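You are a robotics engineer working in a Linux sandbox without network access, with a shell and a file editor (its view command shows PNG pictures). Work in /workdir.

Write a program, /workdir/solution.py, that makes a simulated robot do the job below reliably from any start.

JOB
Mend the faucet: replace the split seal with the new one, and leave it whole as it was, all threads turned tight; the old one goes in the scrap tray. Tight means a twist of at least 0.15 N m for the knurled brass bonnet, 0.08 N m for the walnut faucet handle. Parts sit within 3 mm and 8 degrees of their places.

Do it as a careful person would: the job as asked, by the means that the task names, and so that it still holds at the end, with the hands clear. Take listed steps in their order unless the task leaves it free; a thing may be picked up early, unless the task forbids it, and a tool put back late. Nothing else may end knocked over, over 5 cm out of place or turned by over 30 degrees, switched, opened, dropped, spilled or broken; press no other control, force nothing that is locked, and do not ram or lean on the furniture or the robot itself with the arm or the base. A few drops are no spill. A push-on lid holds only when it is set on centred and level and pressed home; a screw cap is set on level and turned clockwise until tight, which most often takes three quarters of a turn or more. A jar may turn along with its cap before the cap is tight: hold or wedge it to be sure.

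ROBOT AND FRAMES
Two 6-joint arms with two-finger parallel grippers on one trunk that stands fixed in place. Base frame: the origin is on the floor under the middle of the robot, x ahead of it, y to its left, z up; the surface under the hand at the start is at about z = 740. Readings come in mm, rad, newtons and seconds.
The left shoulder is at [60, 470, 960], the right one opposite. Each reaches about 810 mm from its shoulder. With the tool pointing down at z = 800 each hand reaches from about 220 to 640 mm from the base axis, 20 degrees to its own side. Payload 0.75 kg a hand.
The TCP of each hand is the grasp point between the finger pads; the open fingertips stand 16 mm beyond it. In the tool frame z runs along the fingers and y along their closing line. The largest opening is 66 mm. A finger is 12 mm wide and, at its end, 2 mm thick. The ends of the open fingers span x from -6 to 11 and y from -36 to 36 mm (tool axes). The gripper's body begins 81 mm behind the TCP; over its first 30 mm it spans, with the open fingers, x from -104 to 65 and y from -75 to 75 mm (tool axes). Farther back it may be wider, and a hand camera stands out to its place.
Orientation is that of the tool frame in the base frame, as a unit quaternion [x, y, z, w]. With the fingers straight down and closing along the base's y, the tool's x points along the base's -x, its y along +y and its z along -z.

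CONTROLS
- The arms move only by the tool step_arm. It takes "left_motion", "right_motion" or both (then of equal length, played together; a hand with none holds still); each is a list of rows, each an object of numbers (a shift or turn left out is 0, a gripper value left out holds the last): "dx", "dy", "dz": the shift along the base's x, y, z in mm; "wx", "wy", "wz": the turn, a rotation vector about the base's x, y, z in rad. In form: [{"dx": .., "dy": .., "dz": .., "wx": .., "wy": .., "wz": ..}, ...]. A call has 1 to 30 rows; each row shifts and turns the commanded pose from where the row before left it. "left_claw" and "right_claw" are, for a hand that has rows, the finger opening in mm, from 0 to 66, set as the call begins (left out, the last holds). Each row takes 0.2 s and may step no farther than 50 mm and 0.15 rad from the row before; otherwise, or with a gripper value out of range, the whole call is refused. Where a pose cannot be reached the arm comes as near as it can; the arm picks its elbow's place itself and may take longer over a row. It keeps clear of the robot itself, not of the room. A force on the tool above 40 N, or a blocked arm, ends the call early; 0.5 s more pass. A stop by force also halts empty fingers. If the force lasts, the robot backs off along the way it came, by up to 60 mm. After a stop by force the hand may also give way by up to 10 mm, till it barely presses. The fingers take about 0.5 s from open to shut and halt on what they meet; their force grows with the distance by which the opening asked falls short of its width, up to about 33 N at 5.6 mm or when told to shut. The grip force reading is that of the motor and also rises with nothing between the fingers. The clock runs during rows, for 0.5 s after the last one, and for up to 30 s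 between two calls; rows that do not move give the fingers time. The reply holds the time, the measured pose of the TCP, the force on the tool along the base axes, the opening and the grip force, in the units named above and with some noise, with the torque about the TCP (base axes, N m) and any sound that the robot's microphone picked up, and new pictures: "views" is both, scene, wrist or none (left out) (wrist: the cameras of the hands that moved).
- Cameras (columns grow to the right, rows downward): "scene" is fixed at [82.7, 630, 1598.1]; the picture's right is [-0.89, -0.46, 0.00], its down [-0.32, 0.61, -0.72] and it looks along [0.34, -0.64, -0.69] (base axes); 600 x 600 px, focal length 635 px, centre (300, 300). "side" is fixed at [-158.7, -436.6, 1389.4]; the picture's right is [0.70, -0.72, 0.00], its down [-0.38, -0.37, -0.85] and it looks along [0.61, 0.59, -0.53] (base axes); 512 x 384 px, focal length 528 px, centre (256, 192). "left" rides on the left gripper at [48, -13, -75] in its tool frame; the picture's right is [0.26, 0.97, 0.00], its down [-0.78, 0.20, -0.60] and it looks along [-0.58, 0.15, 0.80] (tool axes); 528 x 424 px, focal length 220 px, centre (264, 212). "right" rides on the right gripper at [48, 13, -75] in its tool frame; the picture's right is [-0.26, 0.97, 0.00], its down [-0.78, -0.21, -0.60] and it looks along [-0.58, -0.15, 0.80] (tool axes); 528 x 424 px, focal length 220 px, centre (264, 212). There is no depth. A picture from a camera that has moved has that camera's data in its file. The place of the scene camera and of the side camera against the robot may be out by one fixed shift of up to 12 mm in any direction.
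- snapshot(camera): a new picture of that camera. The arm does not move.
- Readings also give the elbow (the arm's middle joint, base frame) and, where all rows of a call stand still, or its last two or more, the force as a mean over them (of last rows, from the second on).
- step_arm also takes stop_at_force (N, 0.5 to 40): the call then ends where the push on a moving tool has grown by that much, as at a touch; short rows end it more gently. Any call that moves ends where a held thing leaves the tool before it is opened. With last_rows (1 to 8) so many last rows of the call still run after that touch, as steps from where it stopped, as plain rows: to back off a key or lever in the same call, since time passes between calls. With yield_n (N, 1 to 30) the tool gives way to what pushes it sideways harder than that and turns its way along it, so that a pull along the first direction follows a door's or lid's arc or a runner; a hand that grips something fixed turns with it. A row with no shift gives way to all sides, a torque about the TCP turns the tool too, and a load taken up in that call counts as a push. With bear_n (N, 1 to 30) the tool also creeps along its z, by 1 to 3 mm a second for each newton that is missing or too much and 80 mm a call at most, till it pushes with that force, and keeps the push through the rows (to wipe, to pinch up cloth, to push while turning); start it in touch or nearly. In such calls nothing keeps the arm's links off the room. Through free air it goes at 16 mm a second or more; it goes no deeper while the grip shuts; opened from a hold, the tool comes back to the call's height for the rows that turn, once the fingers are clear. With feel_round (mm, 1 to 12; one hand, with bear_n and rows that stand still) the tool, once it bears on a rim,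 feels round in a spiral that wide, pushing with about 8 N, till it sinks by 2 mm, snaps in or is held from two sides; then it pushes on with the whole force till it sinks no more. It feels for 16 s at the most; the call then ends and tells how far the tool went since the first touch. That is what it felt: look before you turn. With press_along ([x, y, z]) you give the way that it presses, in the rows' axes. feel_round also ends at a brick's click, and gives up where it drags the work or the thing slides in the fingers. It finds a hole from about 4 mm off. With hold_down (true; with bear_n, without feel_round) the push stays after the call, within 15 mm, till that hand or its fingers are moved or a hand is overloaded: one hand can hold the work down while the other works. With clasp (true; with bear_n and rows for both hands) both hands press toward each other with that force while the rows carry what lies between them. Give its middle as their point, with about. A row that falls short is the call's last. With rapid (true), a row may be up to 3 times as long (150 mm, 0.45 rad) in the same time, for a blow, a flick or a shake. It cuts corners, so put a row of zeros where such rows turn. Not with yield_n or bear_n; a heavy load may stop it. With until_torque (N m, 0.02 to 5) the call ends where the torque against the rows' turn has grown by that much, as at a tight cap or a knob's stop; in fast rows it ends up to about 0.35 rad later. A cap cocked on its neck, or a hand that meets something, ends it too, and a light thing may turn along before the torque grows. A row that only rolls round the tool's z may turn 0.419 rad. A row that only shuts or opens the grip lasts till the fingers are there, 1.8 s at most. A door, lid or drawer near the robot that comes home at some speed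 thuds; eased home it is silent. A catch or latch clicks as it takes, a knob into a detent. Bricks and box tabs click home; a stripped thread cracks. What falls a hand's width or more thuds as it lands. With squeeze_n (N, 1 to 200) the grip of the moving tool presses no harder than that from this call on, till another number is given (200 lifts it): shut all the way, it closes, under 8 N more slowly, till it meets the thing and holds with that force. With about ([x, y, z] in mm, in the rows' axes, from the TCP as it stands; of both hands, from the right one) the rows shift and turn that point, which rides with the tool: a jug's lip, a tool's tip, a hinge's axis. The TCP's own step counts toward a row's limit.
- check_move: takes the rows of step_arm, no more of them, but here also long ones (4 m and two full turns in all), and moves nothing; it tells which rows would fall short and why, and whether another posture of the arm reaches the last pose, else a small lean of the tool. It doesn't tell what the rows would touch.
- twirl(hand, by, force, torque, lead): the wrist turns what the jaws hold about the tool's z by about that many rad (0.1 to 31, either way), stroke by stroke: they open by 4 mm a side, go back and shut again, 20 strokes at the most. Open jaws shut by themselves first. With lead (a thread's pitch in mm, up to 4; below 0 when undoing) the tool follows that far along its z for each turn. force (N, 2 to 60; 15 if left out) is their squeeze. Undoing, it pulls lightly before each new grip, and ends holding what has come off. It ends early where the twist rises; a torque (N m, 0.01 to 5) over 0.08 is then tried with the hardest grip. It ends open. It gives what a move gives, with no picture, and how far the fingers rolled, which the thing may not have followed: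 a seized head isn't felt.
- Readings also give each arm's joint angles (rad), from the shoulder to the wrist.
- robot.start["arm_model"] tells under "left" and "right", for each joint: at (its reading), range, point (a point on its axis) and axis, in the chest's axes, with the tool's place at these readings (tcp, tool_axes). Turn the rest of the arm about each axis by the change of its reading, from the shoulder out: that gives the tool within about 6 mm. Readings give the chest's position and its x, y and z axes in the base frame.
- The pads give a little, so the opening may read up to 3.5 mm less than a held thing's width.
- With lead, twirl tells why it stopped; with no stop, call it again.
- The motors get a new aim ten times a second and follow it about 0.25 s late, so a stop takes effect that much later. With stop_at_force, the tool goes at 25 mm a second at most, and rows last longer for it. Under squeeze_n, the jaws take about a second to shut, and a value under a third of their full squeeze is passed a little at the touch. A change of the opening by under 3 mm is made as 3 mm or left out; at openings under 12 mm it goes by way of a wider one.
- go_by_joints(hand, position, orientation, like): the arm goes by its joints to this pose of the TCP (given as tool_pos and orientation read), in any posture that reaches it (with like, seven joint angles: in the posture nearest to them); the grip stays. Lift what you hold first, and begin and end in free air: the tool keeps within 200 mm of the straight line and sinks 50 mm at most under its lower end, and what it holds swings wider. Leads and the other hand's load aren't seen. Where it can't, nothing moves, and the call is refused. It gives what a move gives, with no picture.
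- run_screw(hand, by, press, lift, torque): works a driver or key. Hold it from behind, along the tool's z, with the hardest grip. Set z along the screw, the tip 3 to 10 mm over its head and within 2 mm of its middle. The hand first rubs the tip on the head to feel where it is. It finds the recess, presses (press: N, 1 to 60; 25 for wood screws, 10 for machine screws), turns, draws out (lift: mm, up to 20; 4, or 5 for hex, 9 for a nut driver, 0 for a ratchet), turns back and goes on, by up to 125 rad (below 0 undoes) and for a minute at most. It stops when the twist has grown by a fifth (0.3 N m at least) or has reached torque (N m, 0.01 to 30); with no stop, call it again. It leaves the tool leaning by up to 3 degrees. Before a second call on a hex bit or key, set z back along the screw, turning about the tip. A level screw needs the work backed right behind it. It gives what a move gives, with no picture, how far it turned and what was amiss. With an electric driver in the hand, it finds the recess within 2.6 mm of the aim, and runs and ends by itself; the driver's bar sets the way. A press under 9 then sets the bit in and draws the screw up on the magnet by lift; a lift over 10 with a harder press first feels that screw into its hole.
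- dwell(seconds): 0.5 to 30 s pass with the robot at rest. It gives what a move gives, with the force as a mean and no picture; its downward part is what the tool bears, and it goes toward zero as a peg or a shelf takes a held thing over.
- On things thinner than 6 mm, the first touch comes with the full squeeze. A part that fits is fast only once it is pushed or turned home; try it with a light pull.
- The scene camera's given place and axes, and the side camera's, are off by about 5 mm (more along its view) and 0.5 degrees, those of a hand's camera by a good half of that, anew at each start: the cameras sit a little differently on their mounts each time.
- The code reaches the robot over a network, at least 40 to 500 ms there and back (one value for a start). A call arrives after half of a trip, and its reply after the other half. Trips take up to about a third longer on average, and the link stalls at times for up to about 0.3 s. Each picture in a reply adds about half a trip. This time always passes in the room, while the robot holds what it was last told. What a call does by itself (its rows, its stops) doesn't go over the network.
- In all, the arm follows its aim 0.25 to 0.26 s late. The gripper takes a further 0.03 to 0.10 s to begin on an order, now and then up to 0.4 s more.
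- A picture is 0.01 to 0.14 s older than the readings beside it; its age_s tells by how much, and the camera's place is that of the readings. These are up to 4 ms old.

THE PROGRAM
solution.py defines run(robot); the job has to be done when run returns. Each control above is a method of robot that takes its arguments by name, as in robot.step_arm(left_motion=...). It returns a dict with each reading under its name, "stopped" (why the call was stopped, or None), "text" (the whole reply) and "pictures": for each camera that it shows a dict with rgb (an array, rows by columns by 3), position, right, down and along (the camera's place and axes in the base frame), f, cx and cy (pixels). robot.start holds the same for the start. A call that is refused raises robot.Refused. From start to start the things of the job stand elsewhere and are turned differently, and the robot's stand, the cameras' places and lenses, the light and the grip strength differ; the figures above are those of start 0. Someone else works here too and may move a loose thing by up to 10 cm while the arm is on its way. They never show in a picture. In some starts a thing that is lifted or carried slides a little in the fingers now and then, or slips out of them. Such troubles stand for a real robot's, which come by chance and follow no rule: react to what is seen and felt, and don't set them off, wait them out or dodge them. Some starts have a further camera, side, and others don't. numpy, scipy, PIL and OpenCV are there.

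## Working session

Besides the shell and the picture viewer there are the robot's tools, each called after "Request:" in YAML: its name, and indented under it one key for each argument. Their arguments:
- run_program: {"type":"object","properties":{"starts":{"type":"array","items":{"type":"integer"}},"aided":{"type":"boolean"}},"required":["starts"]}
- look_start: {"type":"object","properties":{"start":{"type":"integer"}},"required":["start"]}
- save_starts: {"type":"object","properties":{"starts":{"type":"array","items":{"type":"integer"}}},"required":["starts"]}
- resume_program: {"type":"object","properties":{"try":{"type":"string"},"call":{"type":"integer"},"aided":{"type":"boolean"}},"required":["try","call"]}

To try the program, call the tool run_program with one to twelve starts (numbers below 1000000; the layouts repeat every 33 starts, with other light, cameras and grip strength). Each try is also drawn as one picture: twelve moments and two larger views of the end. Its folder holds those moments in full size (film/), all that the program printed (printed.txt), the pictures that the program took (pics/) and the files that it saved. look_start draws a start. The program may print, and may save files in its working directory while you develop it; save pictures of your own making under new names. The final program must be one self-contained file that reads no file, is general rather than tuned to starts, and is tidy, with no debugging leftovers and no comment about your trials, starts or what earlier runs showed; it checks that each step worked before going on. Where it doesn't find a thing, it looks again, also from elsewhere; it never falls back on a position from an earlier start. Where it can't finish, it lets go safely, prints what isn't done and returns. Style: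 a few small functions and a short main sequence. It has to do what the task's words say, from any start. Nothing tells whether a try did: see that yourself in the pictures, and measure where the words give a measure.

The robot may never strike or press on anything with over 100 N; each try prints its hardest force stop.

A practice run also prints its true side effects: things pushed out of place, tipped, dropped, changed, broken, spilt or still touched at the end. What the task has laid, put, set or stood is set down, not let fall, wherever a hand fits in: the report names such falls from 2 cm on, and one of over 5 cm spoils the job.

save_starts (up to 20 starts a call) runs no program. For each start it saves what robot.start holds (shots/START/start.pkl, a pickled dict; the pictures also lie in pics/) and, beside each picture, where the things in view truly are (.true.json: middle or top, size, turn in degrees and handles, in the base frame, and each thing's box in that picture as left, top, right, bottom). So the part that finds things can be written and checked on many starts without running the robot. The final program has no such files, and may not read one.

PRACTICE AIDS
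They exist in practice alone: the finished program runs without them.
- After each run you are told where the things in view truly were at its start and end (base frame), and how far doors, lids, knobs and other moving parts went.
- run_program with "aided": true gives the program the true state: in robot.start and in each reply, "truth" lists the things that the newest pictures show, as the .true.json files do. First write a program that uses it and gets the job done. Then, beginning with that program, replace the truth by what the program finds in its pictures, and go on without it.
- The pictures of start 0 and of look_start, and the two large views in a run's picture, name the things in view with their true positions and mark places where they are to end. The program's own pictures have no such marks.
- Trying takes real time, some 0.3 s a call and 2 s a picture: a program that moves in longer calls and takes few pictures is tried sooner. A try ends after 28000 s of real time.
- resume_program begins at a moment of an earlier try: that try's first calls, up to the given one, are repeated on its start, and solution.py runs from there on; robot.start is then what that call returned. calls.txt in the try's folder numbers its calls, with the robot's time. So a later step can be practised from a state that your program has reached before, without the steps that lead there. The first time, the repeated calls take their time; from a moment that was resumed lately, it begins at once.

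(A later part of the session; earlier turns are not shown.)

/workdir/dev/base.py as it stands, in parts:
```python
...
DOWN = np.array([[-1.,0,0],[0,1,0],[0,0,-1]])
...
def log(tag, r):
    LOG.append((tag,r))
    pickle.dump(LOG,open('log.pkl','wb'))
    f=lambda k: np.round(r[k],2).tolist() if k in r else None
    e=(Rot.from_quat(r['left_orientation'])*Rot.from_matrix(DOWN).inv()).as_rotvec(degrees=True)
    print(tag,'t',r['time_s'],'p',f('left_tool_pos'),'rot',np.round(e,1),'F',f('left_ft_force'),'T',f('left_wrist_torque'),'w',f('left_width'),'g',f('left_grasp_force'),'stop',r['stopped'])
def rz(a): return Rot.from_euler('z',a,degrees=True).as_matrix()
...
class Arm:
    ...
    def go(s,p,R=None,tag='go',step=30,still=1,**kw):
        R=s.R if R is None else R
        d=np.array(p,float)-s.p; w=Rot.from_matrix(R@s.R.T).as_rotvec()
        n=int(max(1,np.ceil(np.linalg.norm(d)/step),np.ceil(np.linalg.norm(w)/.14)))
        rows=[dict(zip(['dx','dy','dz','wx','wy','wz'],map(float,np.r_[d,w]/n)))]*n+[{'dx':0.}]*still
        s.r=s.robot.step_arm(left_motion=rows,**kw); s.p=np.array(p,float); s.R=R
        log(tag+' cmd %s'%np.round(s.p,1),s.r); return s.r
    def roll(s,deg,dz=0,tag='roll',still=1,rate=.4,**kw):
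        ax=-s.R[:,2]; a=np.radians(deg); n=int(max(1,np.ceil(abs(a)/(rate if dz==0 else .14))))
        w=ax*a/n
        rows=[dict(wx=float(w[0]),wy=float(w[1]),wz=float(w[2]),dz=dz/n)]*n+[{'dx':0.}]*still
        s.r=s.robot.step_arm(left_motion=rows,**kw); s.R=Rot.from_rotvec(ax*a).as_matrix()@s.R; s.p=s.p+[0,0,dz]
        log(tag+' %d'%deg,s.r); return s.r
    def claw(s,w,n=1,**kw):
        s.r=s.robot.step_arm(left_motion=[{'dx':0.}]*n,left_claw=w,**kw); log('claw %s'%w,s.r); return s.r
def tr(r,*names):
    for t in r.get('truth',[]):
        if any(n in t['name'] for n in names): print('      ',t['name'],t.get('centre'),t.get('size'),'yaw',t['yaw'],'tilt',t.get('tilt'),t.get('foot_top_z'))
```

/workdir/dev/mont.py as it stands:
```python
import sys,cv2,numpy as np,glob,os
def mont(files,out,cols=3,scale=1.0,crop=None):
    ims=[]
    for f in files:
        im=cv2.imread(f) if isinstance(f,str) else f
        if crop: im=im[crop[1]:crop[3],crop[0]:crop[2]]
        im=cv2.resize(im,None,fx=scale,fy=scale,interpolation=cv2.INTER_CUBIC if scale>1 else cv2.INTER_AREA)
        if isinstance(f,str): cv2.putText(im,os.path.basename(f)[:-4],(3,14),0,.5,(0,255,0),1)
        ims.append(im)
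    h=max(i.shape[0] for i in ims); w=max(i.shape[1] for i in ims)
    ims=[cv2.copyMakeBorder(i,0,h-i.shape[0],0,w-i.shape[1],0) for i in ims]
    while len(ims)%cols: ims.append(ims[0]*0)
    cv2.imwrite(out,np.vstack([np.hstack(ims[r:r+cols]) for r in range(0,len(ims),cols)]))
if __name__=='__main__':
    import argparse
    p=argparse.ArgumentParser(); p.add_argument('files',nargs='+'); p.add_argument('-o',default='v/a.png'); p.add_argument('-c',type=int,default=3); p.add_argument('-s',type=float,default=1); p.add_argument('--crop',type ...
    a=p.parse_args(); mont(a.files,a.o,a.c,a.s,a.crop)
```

```bash
cd /workdir; head -32 runs/005_start0/printed.txt | cut -c1-200; python3 dev/mont.py $(ls runs/005_start0/pics/*_left.png | sed -n '2,5p;24,25p') -c 3
```

```text
start t 40.2 p [467.4, 110.6, 921.1] rot [0.8 1.4 0. ] F [19.3, -18.0, 1.2] T [0.18, 0.25, 0.06] w 65.9 g 0.1 stop None
go cmd [472. 111. 940.] t 41.4 p [467.6, 111.7, 923.3] rot [ 0.9  1.6 -0.1] F [-0.3, -1.1, -5.2] T [-0.25, -0.2, 0.07] w 65.9 g 0.1 stop None
roll -90 t 43.3 p [468.5, 111.8, 936.5] rot [ -1.1   2.  -90. ] F [-8.3, 7.0, -1.5] T [0.04, -0.08, 0.01] w 65.9 g 0.1 stop None
claw 0 t 44.9 p [472.8, 112.2, 937.1] rot [ -1.    1.1 -90.2] F [-6.3, 7.3, 0.7] T [-0.35, -0.1, -0.02] w 29.6 g 33.3 stop None
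       walnut faucet handle [470.0, 110.0, 908.0] [31.0, 31.0, 84.0] yaw -90.0 tilt 0 [866.0, 951.0]
roll 90 t 46.6 p [474.4, 114.3, 937.1] rot [-0.2  0.1 -0.3] F [17.7, -14.1, 8.9] T [0.52, 0.19, -0.06] w 29.6 g 33.2 stop None
       walnut faucet handle [470.0, 110.0, 909.0] [31.0, 31.0, 84.0] yaw 0.0 tilt 0 [867.0, 951.0]
roll 90 t 48.3 p [472.7, 116.0, 937.7] rot [ 0.8 -0.9 90. ] F [-14.5, 13.5, 0.3] T [-0.25, -0.18, -0.04] w 29.6 g 33.0 stop None
       walnut faucet handle [470.0, 110.0, 909.0] [31.0, 31.0, 84.0] yaw 91.0 tilt 0 [867.0, 951.0]
go cmd [472. 111. 942.] t 49.4 p [472.6, 116.0, 937.8] rot [ 0.9 -0.9 90. ] F [-16.0, 15.4, -3.0] T [-0.31, -0.27, -0.03] w 29.6 g 32.9 stop None
claw 45 t 50.5 p [470.3, 113.4, 939.6] rot [ 1.  -1.  89.8] F [-13.6, 12.8, -4.0] T [-0.27, -0.23, -0.02] w 44.6 g 0.0 stop None
       walnut faucet handle [470.0, 110.0, 909.0] [31.0, 31.0, 84.0] yaw 91.0 tilt 0 [867.0, 951.0]
roll -180 t 53.0 p [469.5, 111.6, 940.7] rot [ -1.    1.7 -90. ] F [-17.5, 15.1, -5.0] T [-0.14, -0.34, 0.03] w 44.6 g 0.1 stop None
claw 0 t 54.2 p [472.9, 112.7, 940.5] rot [ -0.9   1.1 -89.8] F [14.9, -12.2, 8.3] T [0.35, 0.2, -0.01] w 29.6 g 33.0 stop None
       walnut faucet handle [470.0, 110.0, 909.0] [31.0, 31.0, 84.0] yaw 95.0 tilt 0 [867.0, 951.0]
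roll 90 t 56.0 p [473.9, 114.1, 940.6] rot [-0.3  0.   0. ] F [-2.4, 4.2, -0.4] T [-0.37, -0.12, -0.06] w 29.6 g 32.6 stop None
       walnut faucet handle [470.0, 110.0, 910.0] [31.0, 31.0, 84.0] yaw -175.0 tilt 0 [868.0, 952.0]
roll 90 t 57.7 p [472.7, 115.6, 941.0] rot [ 0.9 -1.  90. ] F [-14.5, 13.9, 0.1] T [-0.3, -0.3, -0.04] w 29.6 g 32.9 stop None
       walnut faucet handle [470.0, 110.0, 910.0] [31.0, 31.0, 84.0] yaw -85.0 tilt 0 [868.0, 952.0]
go cmd [472. 111. 944.] t 58.8 p [472.6, 115.6, 941.0] rot [ 0.9 -1.1 90.2] F [-14.7, 13.9, -1.9] T [-0.35, -0.33, -0.05] w 29.6 g 33.3 stop None
claw 45 t 59.8 p [470.5, 113.4, 941.0] rot [ 0.9 -1.1 90. ] F [-6.1, 5.2, -1.6] T [-0.21, -0.19, -0.04] w 44.6 g 0.0 stop None
       walnut faucet handle [470.0, 110.0, 910.0] [31.0, 31.0, 84.0] yaw -85.0 tilt 0 [868.0, 952.0]
roll -180 t 62.3 p [469.6, 112.1, 942.8] rot [ -1.1   1.4 -89.8] F [-17.3, 14.3, -3.9] T [-0.14, -0.33, 0.05] w 44.6 g 0.1 stop None
claw 0 t 63.5 p [472.5, 113.1, 942.7] rot [ -1.    1.  -89.7] F [-13.1, 11.8, -1.0] T [-0.33, -0.4, -0.01] w 29.6 g 33.2 stop None
       walnut faucet handle [470.0, 110.0, 910.0] [31.0, 31.0, 84.0] yaw -81.0 tilt 0 [868.0, 952.0]
roll 90 t 65.2 p [473.6, 114.3, 942.7] rot [0. 0. 0.] F [16.4, -12.6, 9.7] T [0.44, 0.31, -0.08] w 29.6 g 33.6 stop None
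       walnut faucet handle [470.0, 110.0, 910.0] [31.0, 31.0, 84.0] yaw 9.0 tilt 0 [868.0, 952.0]
roll 90 t 66.9 p [472.7, 115.3, 943.1] rot [ 0.6 -0.8 89.9] F [-7.1, 7.5, 0.1] T [-0.14, 0.02, -0.06] w 29.6 g 33.3 stop None
       walnut faucet handle [470.0, 110.0, 911.0] [31.0, 31.0, 84.0] yaw 99.0 tilt 0 [869.0, 953.0]
go cmd [472. 111. 946.] t 68.0 p [472.7, 115.2, 943.2] rot [ 0.6 -0.8 90. ] F [-15.0, 13.4, -5.8] T [-0.32, -0.27, -0.05] w 29.6 g 32.8 stop None
claw 45 t 69.0 p [470.8, 113.9, 945.3] rot [ 1.  -0.9 89.8] F [-8.9, 8.3, 0.1] T [0.08, 0.19, 0.01] w 44.6 g 0.0 stop None
       walnut faucet handle [470.0, 110.0, 911.0] [31.0, 31.0, 84.0] yaw 99.0 tilt 0 [869.0, 953.0]
```

View /workdir/v/a.png

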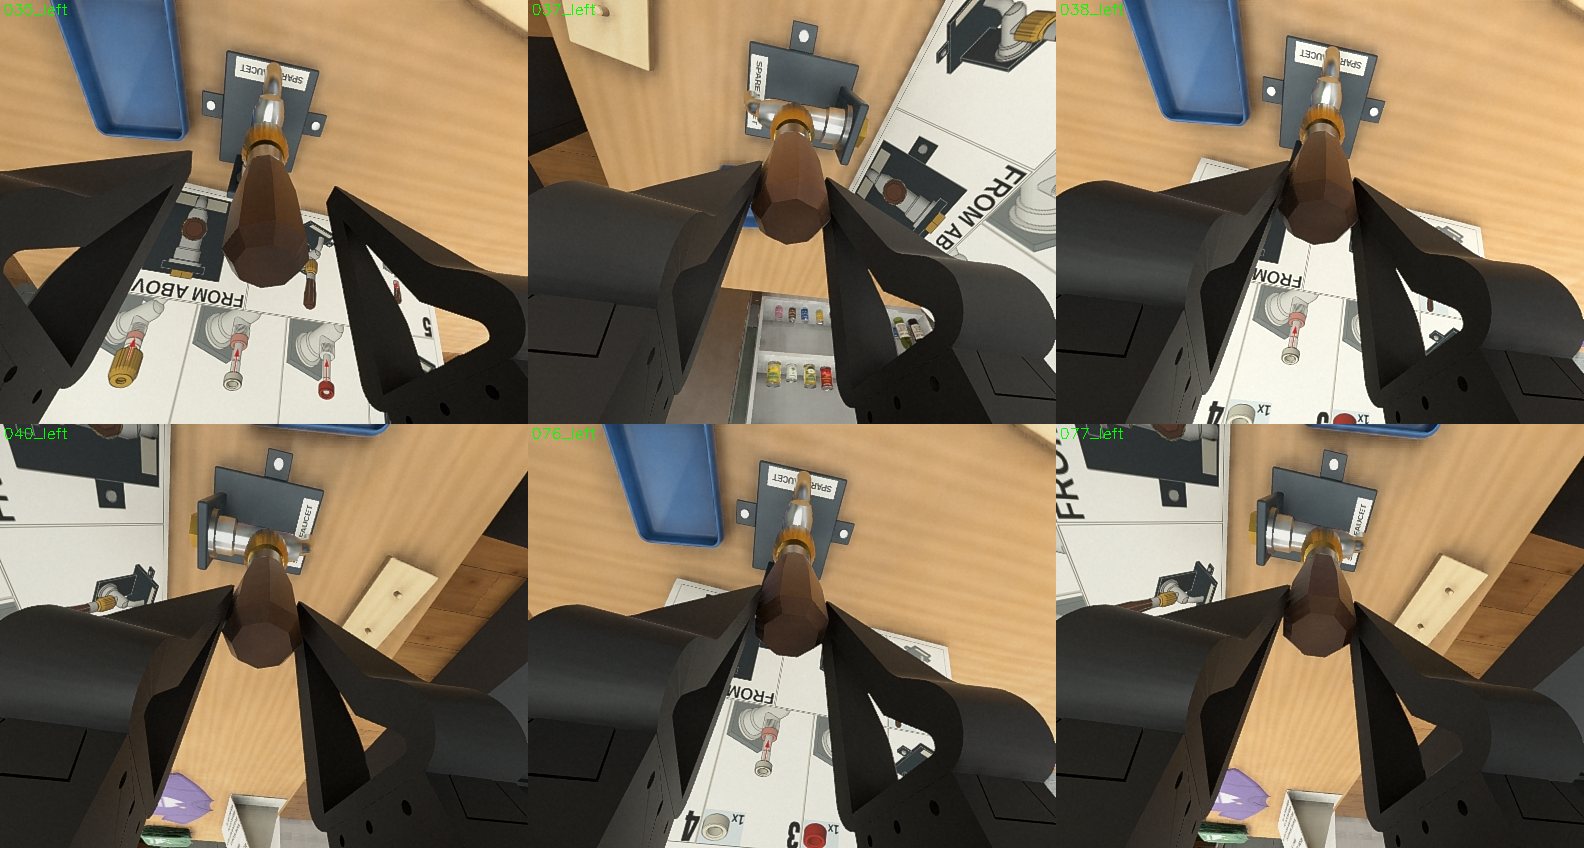

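```bash
cd /workdir; tail -3 runs/005_start0/calls.txt; cat > dev/e2.py <<'EOF'
def run(robot):
    a=Arm(robot); log('start',robot.start)
    a.p=np.array([472,111,952.]); a.R=rz(90)@DOWN
    a.go([474,113,948])
    for i in range(8):
        a.roll(-180)
        r=a.claw(0,2)
        r=a.roll(180)
        z=r['left_tool_pos'][2]
        r=a.go(a.p+[0,0,12],views='wrist'); tr(r,'handle')
        if r['left_tool_pos'][2]-z>5: break
        a.go(a.p+[0,0,-11.2])
        r=a.claw(45)
    r=a.go(a.p+[0,0,30],views='wrist'); tr(r,'handle')
    r=a.roll(-90,views='wrist'); tr(r,'handle')
    r=robot.snapshot(camera='side')
EOF
cat dev/base.py dev/e2.py > solution.py
```

```text
61 94.3 s step_arm
62 95.4 s step_arm
63 96.5 s step_arm
```

Request:
resume_program:
  try: "005_start0"
  call: 63
  aided: true

```text
start 0: the program ran to its end; ended at 108 s after 8 calls; force stops 0; side effects: kt handle is still touched; picture: runs/006_start0/film.png
truly, at the start (base frame, mm): new seal middle [318.0, -73.0, 744.0], turned 6.0 degrees; knurled brass bonnet middle [470.0, 110.0, 845.0], turned -90.0 degrees; walnut faucet handle middle [470.0, 110.0, 908.0], turned -90.0 degrees; scrap top [451.0, -19.0, 744.0], turned 6.0 degrees; peg board middle [311.0, 241.0, 751.0], turned -100.0 degrees; scrap tray middle [451.0, -19.0, 753.0], turned 6.0 degrees
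truly, at the end (base frame, mm): new seal middle [318.0, -73.0, 744.0], turned 6.0 degrees; knurled brass bonnet middle [470.0, 110.0, 845.0], turned -90.0 degrees; walnut faucet handle middle [469.0, 110.0, 946.0], turned 24.0 degrees; scrap top [451.0, -19.0, 744.0], turned 6.0 degrees; leaflet middle [679.0, 167.0, 873.0], turned -95.0 degrees; scrap tray middle [451.0, -19.0, 753.0], turned 6.0 degrees; peg board middle [311.0, 241.0, 751.0], turned -100.0 degrees
start t 96.5 p [471.1, 112.8, 949.7] rot [ 0.9 -0.9 90. ] F [-9.9, 8.2, -2.5] T [-0.2, -0.12, -0.01] w 44.6 g 0.1 stop None
go cmd [474. 113. 948.] t 97.6 p [471.2, 112.3, 948.8] rot [ 0.8 -0.9 89.8] F [3.8, -3.7, 5.6] T [0.18, 0.27, 0.03] w 44.6 g 0.1 stop None
roll -180 t 100.0 p [471.3, 114.1, 946.4] rot [ -1.1   1.5 -90. ] F [-11.1, 7.1, -2.1] T [-0.05, -0.18, 0.06] w 44.6 g 0.0 stop None
claw 0 t 101.3 p [471.4, 114.2, 946.4] rot [ -1.1   1.5 -90. ] F [-13.4, 10.9, 0.5] T [-0.11, -0.03, -0.03] w 29.8 g 33.1 stop None
roll 180 t 103.8 p [473.0, 115.3, 946.4] rot [ 1.1 -0.6 89.7] F [-15.9, 14.5, 0.0] T [-0.32, -0.19, -0.02] w 29.6 g 32.4 stop None
go cmd [474. 113. 960.] t 104.8 p [472.4, 115.7, 957.6] rot [ 1.3 -0.6 89.7] F [-16.2, 14.1, -6.5] T [-0.28, -0.17, -0.02] w 29.6 g 33.0 stop None
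       walnut faucet handle [469.0, 111.0, 925.0] [31.0, 31.0, 84.0] yaw 114.0 tilt 1 [882.0, 967.0]
go cmd [474. 113. 990.] t 106.0 p [473.1, 115.3, 988.1] rot [ 1.1 -0.8 89.8] F [-17.7, 15.7, -6.7] T [-0.26, -0.18, 0.0] w 29.6 g 32.6 stop None
       walnut faucet handle [470.0, 111.0, 955.0] [31.0, 31.0, 84.0] yaw 114.0 tilt 1 [913.0, 998.0]
roll -90 t 107.7 p [472.6, 112.8, 977.9] rot [0.5 1.  0.1] F [4.1, -4.1, -2.0] T [-0.04, -0.12, 0.01] w 29.6 g 31.9 stop None
       walnut faucet handle [469.0, 109.0, 945.0] [31.0, 31.0, 84.0] yaw 25.0 tilt 1 [903.0, 988.0]
```

```bash
cd /workdir; python3 dev/mont.py $(ls runs/006_start0/pics/*_{left,side}.png | tail -6) -c 3; tail -1 runs/006_start0/calls.txt
```

```text
71 107.9 s snapshot
```

View /workdir/v/a.png

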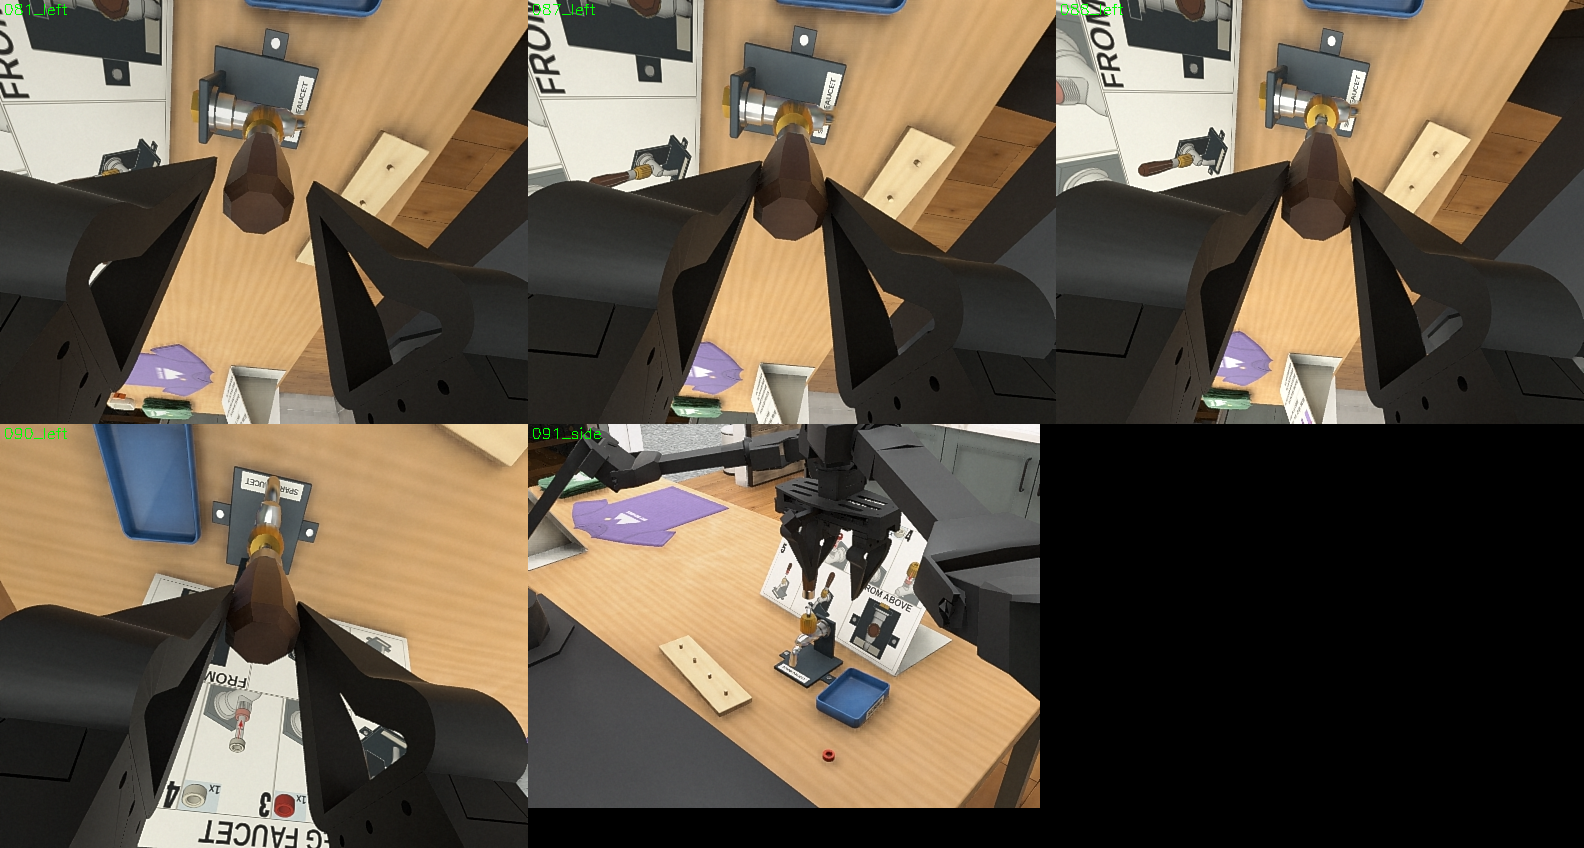

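```bash
cd /workdir; cat > dev/e2.py <<'EOF'
def run(robot):
    a=Arm(robot); log('start',robot.start)
    a.p=np.array([474,113,990.]); a.R=DOWN
    r=a.go([420,310,990]); 
    r=a.go([420,310,840],views='wrist'); tr(r,'handle')
    for z in range(835,795,-5):
        r=a.go([420,310,z],views='wrist'); tr(r,'handle')
    r=a.claw(50,views='wrist'); tr(r,'handle')
    r=a.go([420,310,960],left_claw=66,views='wrist'); tr(r,'handle')
    a.go([400,113,960],views='wrist')
    a.go([400,113,830],views='wrist')
    a.go([430,113,830],views='wrist')
    a.go([430,113,930],views='wrist')
    a.go([473,170,930],rz(-90)@DOWN,views='wrist')
    a.go([473,160,830],views='wrist')
    a.go([473,160,930])
    a.go([473,113,920],DOWN,views='wrist')
    a.go([473,113,885],DOWN,views='wrist')
    a.go([473,113,850],DOWN,views='wrist')
    a.roll(-90,views='wrist')
    for i in range(10):
        r=a.claw(0,2)
        r=a.roll(180)
        z=r['left_tool_pos'][2]
        r=a.go(a.p+[0,0,12],views='wrist'); tr(r,'bonnet')
        if r['left_tool_pos'][2]-z>5: break
        a.go(a.p+[0,0,-11.2])
        r=a.claw(45)
        a.roll(-180)
    r=a.go(a.p+[0,0,50],views='wrist'); tr(r,'bonnet')
    r=a.roll(-90,views='wrist'); tr(r,'bonnet')
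    r=robot.snapshot(camera='side'); print(r['truth'])
EOF
cat dev/base.py dev/e2.py > solution.py
```

```text
(no output)
```

Request:
resume_program:
  try: "006_start0"
  call: 71
  aided: true

```text
start 0: the program ran to its end; ended at 243 s after 86 calls; force stops 0; side effects: none; picture: runs/007_start0/film.png
truly, at the start (base frame, mm): new seal middle [318.0, -73.0, 744.0], turned 6.0 degrees; knurled brass bonnet middle [470.0, 110.0, 845.0], turned -90.0 degrees; walnut faucet handle middle [470.0, 110.0, 908.0], turned -90.0 degrees; scrap top [451.0, -19.0, 744.0], turned 6.0 degrees; peg board middle [311.0, 241.0, 751.0], turned -100.0 degrees; scrap tray middle [451.0, -19.0, 753.0], turned 6.0 degrees
truly, at the end (base frame, mm): new seal middle [318.0, -73.0, 744.0], turned 6.0 degrees; knurled brass bonnet middle [470.0, 110.0, 850.0], turned -74.0 degrees; walnut faucet handle middle [419.0, 307.0, 782.0], turned 24.0 degrees; scrap top [451.0, -19.0, 744.0], turned 6.0 degrees; scrap tray middle [451.0, -19.0, 753.0], turned 6.0 degrees; leaflet middle [679.0, 167.0, 873.0], turned -95.0 degrees; peg board middle [311.0, 241.0, 751.0], turned -100.0 degrees
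] T [0.14, 0.28, 0.0] w 45.2 g 0.1 stop None
roll -180 t 230.5 p [469.0, 115.4, 857.2] rot [ -1.3   1.5 -89.8] F [-3.8, 4.3, 1.8] T [0.1, 0.2, 0.05] w 45.2 g 0.0 stop None
claw 0 t 231.7 p [472.1, 116.4, 857.8] rot [ -1.1   1.3 -89.8] F [-11.8, 11.3, 0.2] T [-0.14, -0.37, 0.03] w 30.4 g 32.9 stop None
roll 180 t 234.2 p [471.5, 112.9, 858.2] rot [-0.1 -0.9 89.7] F [-9.2, 7.2, -1.0] T [-0.35, -0.23, -0.05] w 30.2 g 32.7 stop None
go cmd [473.  113.  869.2] t 235.2 p [471.3, 113.5, 859.8] rot [ 0.5 -0.9 89.8] F [-7.1, 5.0, -13.1] T [-0.23, -0.19, -0.03] w 30.2 g 32.5 stop None
       knurled brass bonnet [469.0, 111.0, 853.0] [32.0, 32.0, 31.0] yaw -77.0 tilt 1 [837.0, 868.0]
go cmd [473. 113. 858.] t 236.3 p [471.6, 113.6, 858.7] rot [ 0.4 -1.  89.7] F [8.6, -7.4, 1.8] T [0.14, 0.25, 0.01] w 30.2 g 32.3 stop None
claw 45 t 237.4 p [470.8, 113.7, 858.1] rot [ 0.4 -0.9 89.7] F [3.5, -3.7, 2.0] T [-0.17, -0.34, 0.0] w 45.2 g 0.1 stop None
roll -180 t 239.8 p [469.5, 115.9, 857.5] rot [ -1.1   1.5 -90. ] F [-5.8, 4.2, 2.1] T [-0.03, 0.12, 0.01] w 45.2 g 0.0 stop None
go cmd [473. 113. 908.] t 241.1 p [468.6, 116.8, 889.5] rot [ -1.3   3.4 -90.1] F [3.5, -2.4, -7.3] T [-0.25, -0.18, 0.04] w 45.2 g 0.0 stop None
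       knurled brass bonnet [470.0, 110.0, 850.0] [32.0, 32.0, 31.0] yaw -74.0 tilt 0 [835.0, 865.0]
roll -90 t 242.8 p [470.7, 117.7, 896.9] rot [  -3.6    3.8 -179.6] F [-4.9, 4.8, -4.8] T [-0.19, -0.27, 0.0] w 45.2 g 0.0 stop None
       knurled brass bonnet [470.0, 110.0, 850.0] [32.0, 32.0, 31.0] yaw -74.0 tilt 0 [835.0, 865.0]
[{'name': 'new seal', 'centre': [318.0, -73.0, 744.0], 'size': [20.0, 20.0, 9.0], 'yaw': 6.0, 'tilt': 0, 'foot_top_z': [740.0, 749.0]}, {'name': 'knurled brass bonnet', 'centre': [470.0, 110.0, 850.0], 'size': [32.0, 32.0, 31.0], 'yaw': -74.0, 'tilt': 0, 'foot_top_z': [835.0, 865.0]}, {'name': 'walnut faucet handle', 'centre': [419.0, 307.0, 782.0], 'size': [31.0, 31.0, 84.0], 'yaw': 24.0, 'tilt': 0, 'foot_top_z': [740.0, 824.0]}, {'name': 'scrap', 'top': [451.0, -19.0, 744.0], 'size': [114.0, 84.0], 'yaw': 6.0}, {'name': 'scrap tray', 'centre': [451.0, -19.0, 753.0], 'size': [120.0, 90.0, 26.0], 'yaw': 6.0, 'tilt': 0, 'foot_top_z': [740.0, 766.0]}, {'name': 'leaflet', 'centre': [679.0, 167.0, 873.0], 'size': [420.0, 193.0, 265.0], 'yaw': -95.0, 'tilt': 0, 'foot_top_z': [740.0, 1005.0]}, {'name': 'peg board', 'centre': [311.0, 241.0, 751.0], 'size': [250.0, 70.0, 22.0], 'yaw': -100.0, 'tilt': 0, 'foot_top_z': [740.0, 762.0]}]
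```

```bash
cd /workdir; head -52 runs/007_start0/printed.txt | cut -c1-170; ls runs/007_start0/pics/*.png | xargs -n1 basename | tr '\n' ' '; tail -1 runs/007_start0/calls.txt
```

```text
start t 107.9 p [472.7, 113.0, 978.4] rot [ 0.5  1.1 -0.1] F [-7.1, 4.9, -6.7] T [-0.12, -0.32, 0.08] w 29.6 g 32.2 stop None
go cmd [420. 310. 990.] t 110.2 p [420.4, 309.2, 985.1] rot [-0.2  1.1  0. ] F [13.6, -5.7, 1.3] T [0.21, 0.29, -0.01] w 29.6 g 32.0 stop None
go cmd [420. 310. 840.] t 112.0 p [417.8, 310.5, 845.1] rot [-0.7  0.   0. ] F [0.5, -0.4, 4.7] T [0.12, 0.27, -0.02] w 29.6 g 31.9 stop None
       walnut faucet handle [418.0, 307.0, 813.0] [31.0, 31.0, 84.0] yaw 24.0 tilt 0 [771.0, 855.0]
go cmd [420. 310. 835.] t 113.2 p [418.1, 310.5, 840.6] rot [-0.7 -0.1 -0.1] F [1.7, -0.1, 4.4] T [0.16, 0.25, -0.05] w 29.6 g 32.6 stop None
       walnut faucet handle [419.0, 307.0, 808.0] [31.0, 31.0, 84.0] yaw 24.0 tilt 0 [766.0, 851.0]
go cmd [420. 310. 830.] t 114.3 p [418.8, 310.3, 835.7] rot [-0.7 -0.1 -0.1] F [1.0, -0.8, 4.7] T [0.15, 0.28, -0.01] w 29.6 g 32.5 stop None
       walnut faucet handle [419.0, 307.0, 803.0] [31.0, 31.0, 84.0] yaw 24.0 tilt 0 [761.0, 846.0]
go cmd [420. 310. 825.] t 115.4 p [418.7, 310.4, 830.7] rot [-0.7 -0.1 -0.1] F [2.2, -0.8, 4.1] T [0.18, 0.3, 0.01] w 29.6 g 32.9 stop None
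       walnut faucet handle [419.0, 307.0, 798.0] [31.0, 31.0, 84.0] yaw 24.0 tilt 0 [756.0, 841.0]
go cmd [420. 310. 820.] t 116.5 p [418.7, 310.4, 825.5] rot [-0.7 -0.1 -0.1] F [1.6, -0.7, 5.2] T [0.18, 0.28, -0.02] w 29.6 g 33.1 stop None
       walnut faucet handle [419.0, 307.0, 793.0] [31.0, 31.0, 84.0] yaw 24.0 tilt 0 [751.0, 835.0]
go cmd [420. 310. 815.] t 117.6 p [418.7, 310.4, 820.0] rot [-0.7 -0.1 -0.1] F [1.4, -0.8, 4.6] T [0.17, 0.28, -0.06] w 29.6 g 31.9 stop None
       walnut faucet handle [419.0, 307.0, 788.0] [31.0, 31.0, 84.0] yaw 24.0 tilt 1 [745.0, 830.0]
go cmd [420. 310. 810.] t 118.7 p [418.3, 310.6, 814.8] rot [-0.6 -0.1 -0.1] F [1.5, -1.5, 4.9] T [0.17, 0.25, -0.03] w 29.6 g 31.9 stop None
       walnut faucet handle [419.0, 307.0, 782.0] [31.0, 31.0, 84.0] yaw 24.0 tilt 0 [740.0, 825.0]
go cmd [420. 310. 805.] t 119.8 p [419.4, 310.5, 814.4] rot [-0.8 -0.5  0. ] F [-1.8, 1.8, 16.5] T [0.26, 0.36, 0.01] w 29.6 g 32.4 stop None
       walnut faucet handle [420.0, 307.0, 782.0] [31.0, 31.0, 84.0] yaw 24.0 tilt 1 [740.0, 824.0]
go cmd [420. 310. 800.] t 120.9 p [422.6, 310.4, 814.2] rot [-1.1 -1.1  0.1] F [-3.5, 2.4, 22.3] T [0.24, 0.32, 0.07] w 29.6 g 32.0 stop None
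       walnut faucet handle [422.0, 307.0, 783.0] [31.0, 31.0, 84.0] yaw 24.0 tilt 3 [739.0, 826.0]
claw 50 t 122.0 p [419.1, 311.8, 804.7] rot [-0.7 -0.2  0.1] F [1.1, 0.4, 4.2] T [0.11, 0.12, -0.11] w 49.8 g 0.1 stop None
       walnut faucet handle [419.0, 307.0, 782.0] [31.0, 31.0, 84.0] yaw 24.0 tilt 0 [740.0, 824.0]
go cmd [420. 310. 960.] t 124.3 p [416.9, 312.2, 950.8] rot [-0.1  1.5  0. ] F [2.1, -0.7, -7.6] T [-0.2, -0.27, 0.02] w 65.7 g 0.0 stop None
       walnut faucet handle [419.0, 307.0, 782.0] [31.0, 31.0, 84.0] yaw 24.0 tilt 0 [740.0, 824.0]
go cmd [400. 113. 960.] t 126.6 p [397.6, 114.6, 959.4] rot [-0.3  0.2 -0.1] F [-10.2, 11.4, -3.4] T [-0.31, -0.17, -0.01] w 65.7 g 0.0 stop None
go cmd [400. 113. 830.] t 128.5 p [398.4, 113.5, 834.1] rot [-0.5 -0.1  0. ] F [0.7, -2.1, 5.1] T [0.22, 0.25, 0.04] w 65.7 g 0.0 stop None
go cmd [430. 113. 830.] t 129.6 p [426.6, 116.7, 829.8] rot [-0.3  0.2  0.5] F [-12.0, 10.6, 0.8] T [-0.26, -0.22, -0.01] w 65.7 g 0.0 stop None
go cmd [430. 113. 930.] t 131.3 p [426.6, 116.8, 913.8] rot [1.  1.5 0.3] F [1.9, -2.5, -7.7] T [-0.28, -0.22, 0.02] w 65.7 g 0.1 stop None
go cmd [473. 170. 930.] t 134.6 p [469.0, 172.5, 917.8] rot [ -1.5   2.8 -89.7] F [5.4, -4.4, -3.5] T [0.15, 0.16, 0.04] w 65.7 g 0.0 stop None
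go cmd [473. 160. 830.] t 136.3 p [472.9, 163.0, 832.9] rot [ -1.1   0.8 -89.8] F [1.0, -1.8, 3.8] T [0.26, 0.19, -0.05] w 65.7 g 0.0 stop None
go cmd [473. 160. 930.] t 137.9 p [470.4, 164.5, 912.9] rot [ -1.5   3.1 -89.8] F [2.0, -2.1, -6.2] T [-0.17, -0.28, 0.0] w 65.7 g 0.0 stop None
go cmd [473. 113. 920.] t 141.2 p [470.1, 116.8, 919.4] rot [-0.2  0.2 -0.1] F [-14.4, 11.7, -2.0] T [-0.14, -0.03, -0.02] w 65.7 g 0.0 stop None
go cmd [473. 113. 885.] t 142.5 p [471.4, 115.8, 888.2] rot [-0.5 -0.2 -0.1] F [-0.6, 0.4, 4.3] T [0.09, 0.25, 0.03] w 65.7 g 0.1 stop None
go cmd [473. 113. 850.] t 143.8 p [471.1, 115.8, 853.8] rot [-0.5  0.  -0.1] F [0.8, -0.7, 5.0] T [0.27, 0.18, -0.03] w 65.7 g 0.0 stop None
roll -90 t 145.5 p [468.9, 115.7, 849.5] rot [ -1.4   1.3 -89.8] F [-14.2, 12.3, -1.0] T [-0.16, -0.31, -0.02] w 65.7 g 0.1 stop None
claw 0 t 147.0 p [472.6, 116.4, 850.2] rot [ -1.1   0.8 -89.9] F [-5.5, 5.5, 0.0] T [-0.22, -0.19, -0.01] w 30.8 g 33.6 stop None
roll 180 t 149.4 p [471.7, 112.7, 850.5] rot [-0.1 -0.9 89.5] F [-7.7, 8.0, 0.3] T [-0.42, -0.21, -0.04] w 30.8 g 33.3 stop None
go cmd [473. 113. 862.] t 150.5 p [471.7, 114.0, 851.6] rot [ 0.5 -0.9 89.5] F [-2.2, 2.5, -9.9] T [-0.39, 0.07, -0.04] w 30.4 g 32.5 stop None
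       knurled brass bonnet [470.0, 110.0, 846.0] [32.0, 32.0, 31.0] yaw 97.0 tilt 0 [831.0, 862.0]
go cmd [473.  113.  850.8] t 151.6 p [471.9, 114.0, 851.5] rot [ 0.5 -0.8 89.5] F [4.4, -3.0, 1.8] T [0.12, 0.67, -0.03] w 30.4 g 32.6 stop None
claw 45 t 152.7 p [470.5, 116.4, 848.2] rot [ 0.9 -0.9 90. ] F [6.4, -5.3, 1.1] T [0.16, 0.25, 0.0] w 45.4 g 0.1 stop None
roll -180 t 155.1 p [469.4, 115.6, 850.9] rot [ -1.    1.5 -90. ] F [-14.8, 12.4, 1.0] T [-0.14, -0.27, 0.01] w 45.4 g 0.1 stop None
claw 0 t 156.3 p [472.4, 116.8, 850.8] rot [ -1.    1.1 -89.8] F [-13.1, 11.5, 0.2] T [-0.18, -0.56, -0.03] w 30.2 g 33.2 stop None
roll 180 t 158.8 p [471.6, 112.0, 851.1] rot [-0.5 -0.8 89.2] F [4.9, -5.0, 0.4] T [0.16, 0.53, -0.05] w 30.4 g 33.7 stop None
go cmd [473.  113.  862.8] t 159.8 p [471.6, 112.9, 852.1] rot [-0.1 -0.8 89.4] F [-1.5, 1.8, -13.8] T [-0.35, -0.05, 0.02] w 30.4 g 33.2 stop None
       knurled brass bonnet [470.0, 110.0, 847.0] [32.0, 32.0, 31.0] yaw -78.0 tilt 0 [832.0, 862.0]
go cmd [473.  113.  851.6] t 160.9 p [471.8, 113.0, 852.3] rot [-0.1 -0.8 89.5] F [2.6, -1.7, -0.2] T [0.15, 0.56, -0.01] w 30.4 g 33.3 stop None
claw 45 t 162.0 p [471.7, 114.5, 852.2] rot [ 0.3 -1.1 89.7] F [1.2, -2.1, 2.3] T [-0.25, -0.14, -0.02] w 45.4 g 0.0 stop None
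roll -180 t 164.4 p [468.7, 116.0, 851.2] rot [ -1.3   1.3 -89.8] F [-14.5, 11.5, -0.1] T [-0.16, -0.3, 0.0] w 45.4 g 0.2 stop None
claw 0 t 165.7 p [472.5, 117.0, 851.1] rot [ -1.1   0.9 -89.7] F [-12.4, 10.3, 0.6] T [-0.21, -0.56, 0.06] w 30.2 g 33.0 stop None
roll 180 t 168.1 p [471.9, 112.0, 851.4] rot [-0.4 -0.9 89.3] F [-6.3, 4.2, 0.5] T [-0.36, -0.03, -0.05] w 30.4 g 32.6 stop None
go cmd [473.  113.  863.6] t 169.2 p [471.8, 112.5, 852.9] rot [ 0.5 -1.  89.5] F [-4.1, 3.0, -10.0] T [-0.2, -0.2, -0.05] w 30.4 g 32.9 stop None
093_side.png 095_left.png 096_left.png 097_left.png 099_left.png 100_left.png 101_left.png 102_left.png 103_left.png 104_left.png 106_left.png 107_left.png 108_left.png 109_left.png 111_left.png 112_left.png 113_left.png 114_left.png 117_left.png 118_left.png 119_left.png 121_left.png 124_left.png 131_left.png 138_left.png 145_left.png 152_left.png 159_left.png 166_left.png 173_left.png 180_left.png 186_left.png 191_left.png 192_left.png 193_side.png 157 243.0 s snapshot
```

```bash
cd /workdir; grep -A1 "go cmd \[473.  113.  86" runs/007_start0/printed.txt | grep -v '^--' | cut -c1-120 | paste - - | awk '{$1=$1};1' | cut -c1-220;  python3 dev/mont.py runs/007_start0/pics/{110,111,112,114,117,121}_left.png -c 3 -s 2.2 --crop 130 40 400 424 2>/dev/null || python3 dev/mont.py runs/007_start0/pics/{111,112,117,119,121,124}_left.png -c 3 -s 2.2 --crop 130 40 400 424
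```

```text
go cmd [473. 113. 862.8] t 159.8 p [471.6, 112.9, 852.1] rot [-0.1 -0.8 89.4] F [-1.5, 1.8, -13.8] T [-0.35, -0.05, 0. knurled brass bonnet [470.0, 110.0, 847.0] [32.0, 32.0, 31.0] yaw -78.0 tilt 0 [832.0, 862.0]
go cmd [473. 113. 863.6] t 169.2 p [471.8, 112.5, 852.9] rot [ 0.5 -1. 89.5] F [-4.1, 3.0, -10.0] T [-0.2, -0.2, -0.0 knurled brass bonnet [470.0, 110.0, 848.0] [32.0, 32.0, 31.0] yaw 103.0 tilt 0 [832.0, 863.0]
go cmd [473. 113. 864.4] t 178.6 p [471.8, 112.2, 853.1] rot [ 0.1 -1. 89.5] F [1.6, -1.1, -13.5] T [-0.36, -0.07, 0. knurled brass bonnet [470.0, 110.0, 849.0] [32.0, 32.0, 31.0] yaw -76.0 tilt 0 [833.0, 864.0]
go cmd [473. 113. 865.2] t 188.0 p [471.7, 112.9, 854.5] rot [ 0.3 -0.9 89.5] F [-1.3, 2.1, -9.6] T [-0.33, -0.08, -0. knurled brass bonnet [470.0, 110.0, 849.0] [32.0, 32.0, 31.0] yaw 103.0 tilt 0 [834.0, 865.0]
go cmd [473. 113. 866.8] t 206.9 p [471.2, 112.1, 857.7] rot [ 0. -1.1 89.5] F [-4.6, 2.8, -13.9] T [-0.28, -0.24, -0 knurled brass bonnet [469.0, 111.0, 853.0] [32.0, 32.0, 31.0] yaw 106.0 tilt 1 [837.0, 868.0]
go cmd [473. 113. 867.6] t 216.3 p [471.1, 112.9, 858.4] rot [ 0.1 -0.8 89.8] F [-7.0, 3.7, -12.9] T [-0.28, -0.25, -0 knurled brass bonnet [469.0, 111.0, 853.0] [32.0, 32.0, 31.0] yaw -76.0 tilt 1 [837.0, 868.0]
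go cmd [473. 113. 868.4] t 225.9 p [471.2, 112.7, 859.3] rot [ 0.3 -0.8 89.6] F [-6.0, 4.2, -13.6] T [-0.28, -0.25, -0 knurled brass bonnet [469.0, 111.0, 853.0] [32.0, 32.0, 31.0] yaw 104.0 tilt 1 [837.0, 868.0]
go cmd [473. 113. 869.2] t 235.2 p [471.3, 113.5, 859.8] rot [ 0.5 -0.9 89.8] F [-7.1, 5.0, -13.1] T [-0.23, -0.19, -0 knurled brass bonnet [469.0, 111.0, 853.0] [32.0, 32.0, 31.0] yaw -77.0 tilt 1 [837.0, 868.0]
```

View /workdir/v/a.png

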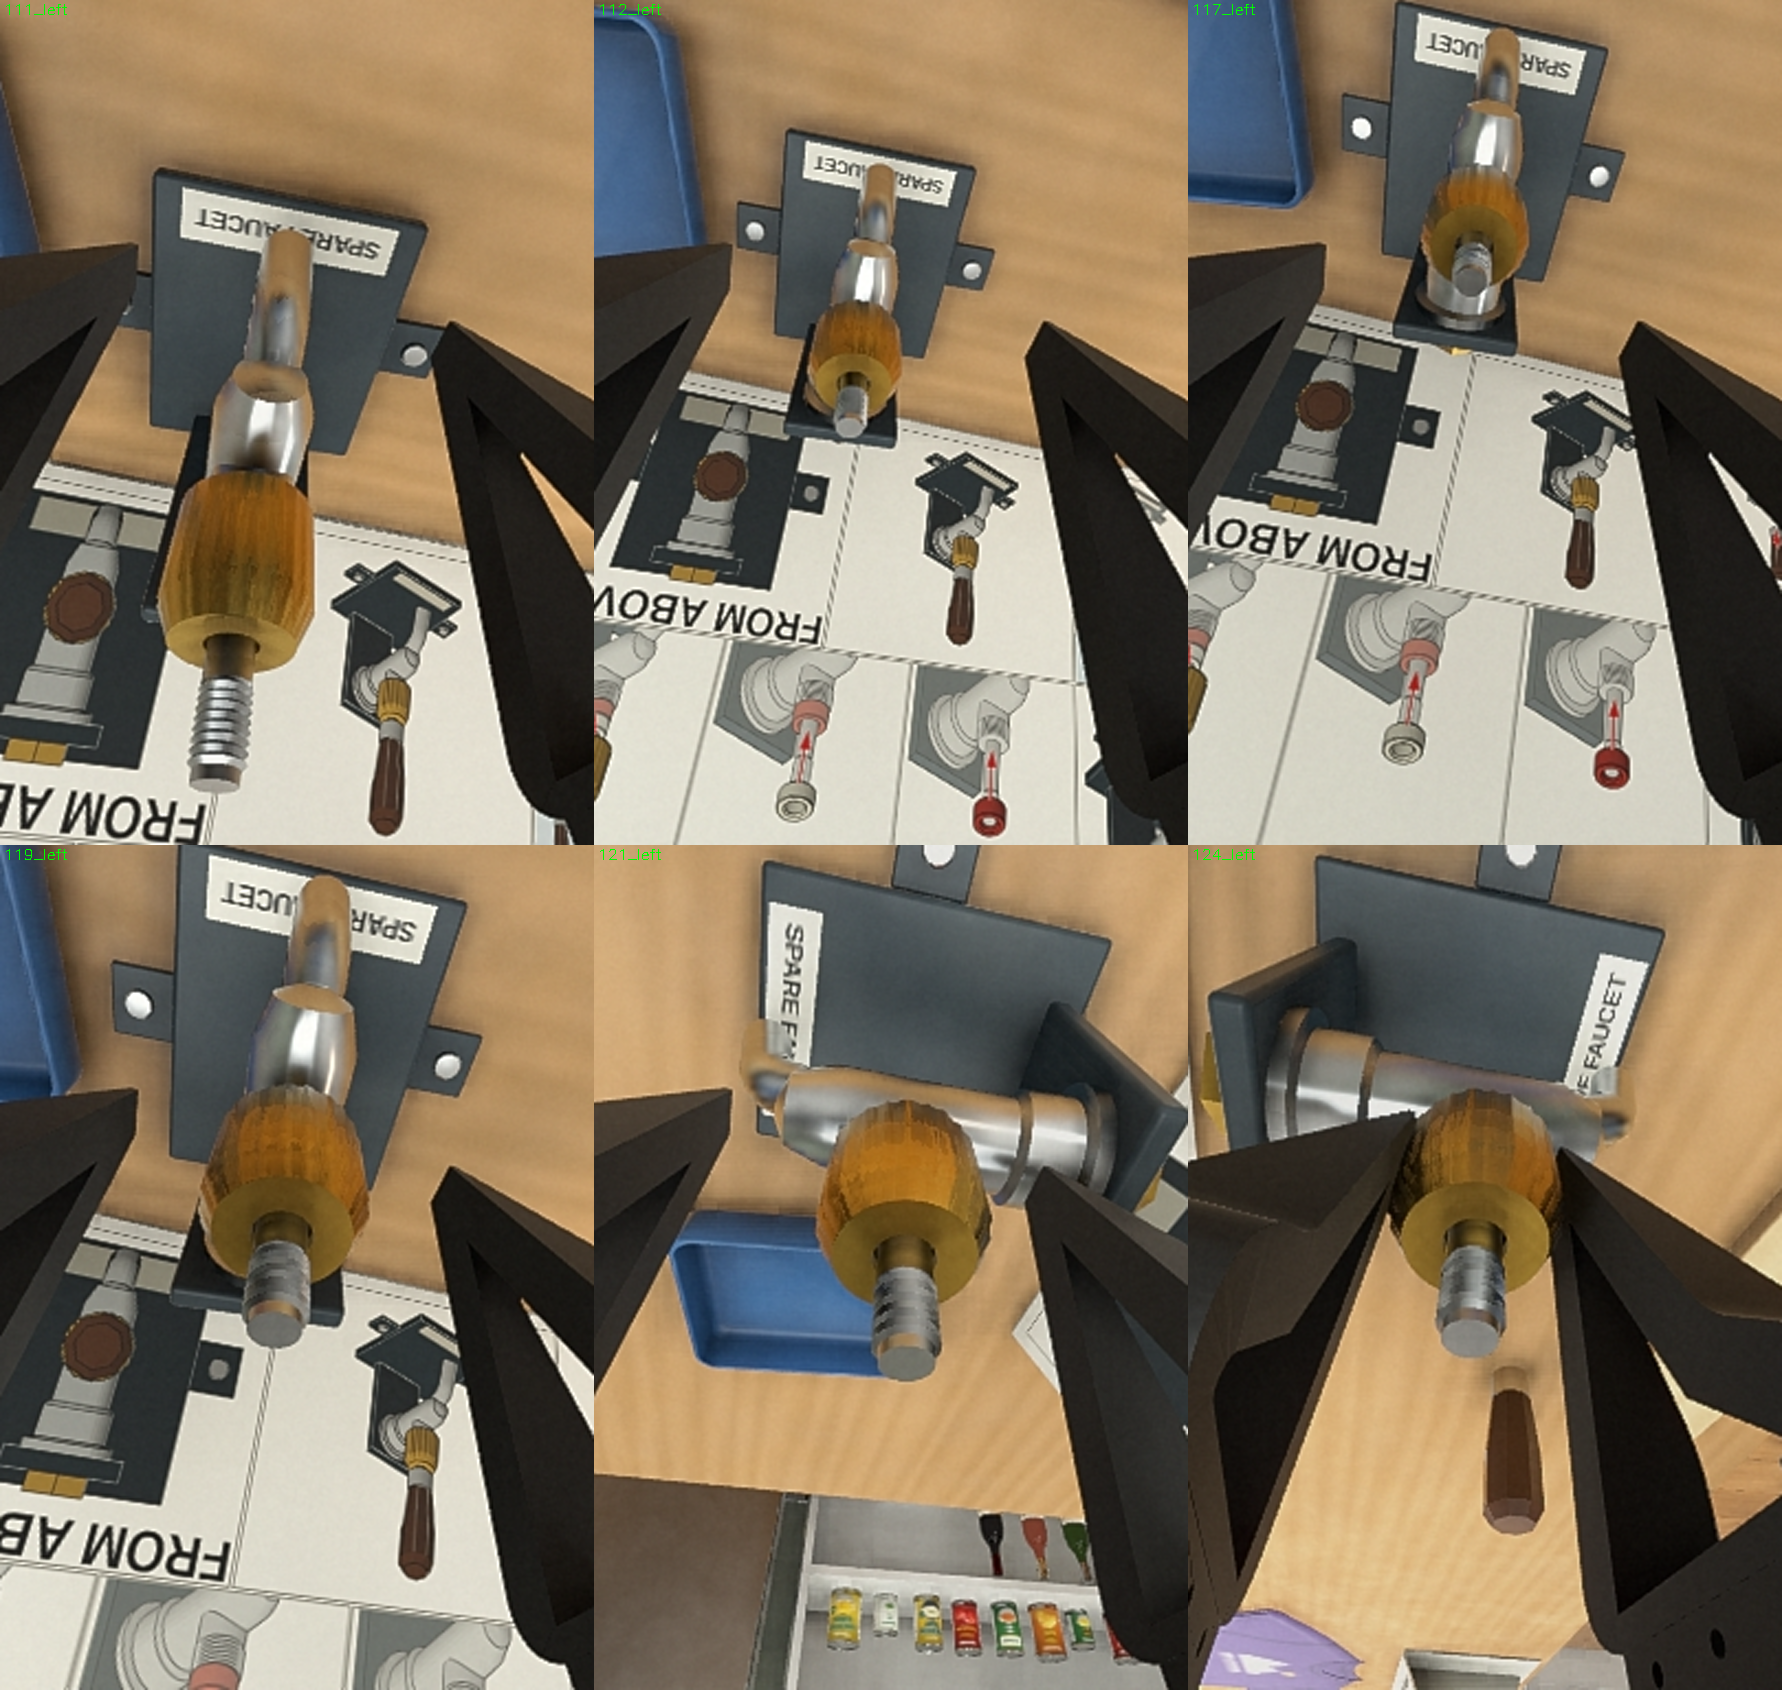

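```bash
cd /workdir; cat > dev/e2.py <<'EOF'
def run(robot):
    a=Arm(robot); log('start',robot.start)
    a.p=np.array([473,113,908.]); a.R=rz(-180)@DOWN
    a.roll(180)
    r=a.go([473,112,852],views='wrist')
    r=a.claw(0,2,views='wrist')
    for z in (870,875,880,890,900,930):
        r=a.go([473,112,z],views='wrist'); tr(r,'bonnet')
    r=a.go([400,210,930],views='wrist'); tr(r,'bonnet')
    r=a.go([400,210,770],views='wrist'); tr(r,'bonnet')
    r=a.go([400,210,748],views='wrist'); tr(r,'bonnet')
    r=a.claw(50,views='wrist'); tr(r,'bonnet')
    r=a.go([400,210,930],left_claw=66)
    a.go([420,113,930],views='wrist')
    a.go([420,113,830],views='wrist')
    r=a.go([430,113,815],views='wrist'); print(r['truth'])
    a.go([430,113,930],views='wrist')
    a.go([473,170,930],rz(-90)@DOWN,views='wrist')
    a.go([473,165,815],views='wrist')
    a.go([473,160,930])
    a.go([473,113,920],DOWN,views='wrist')
    a.go([473,113,885],DOWN,views='wrist')
    r=a.go([473,113,860],DOWN,views='wrist'); print(r['truth'])
EOF
cat dev/base.py dev/e2.py > solution.py
```

```text
(no output)
```

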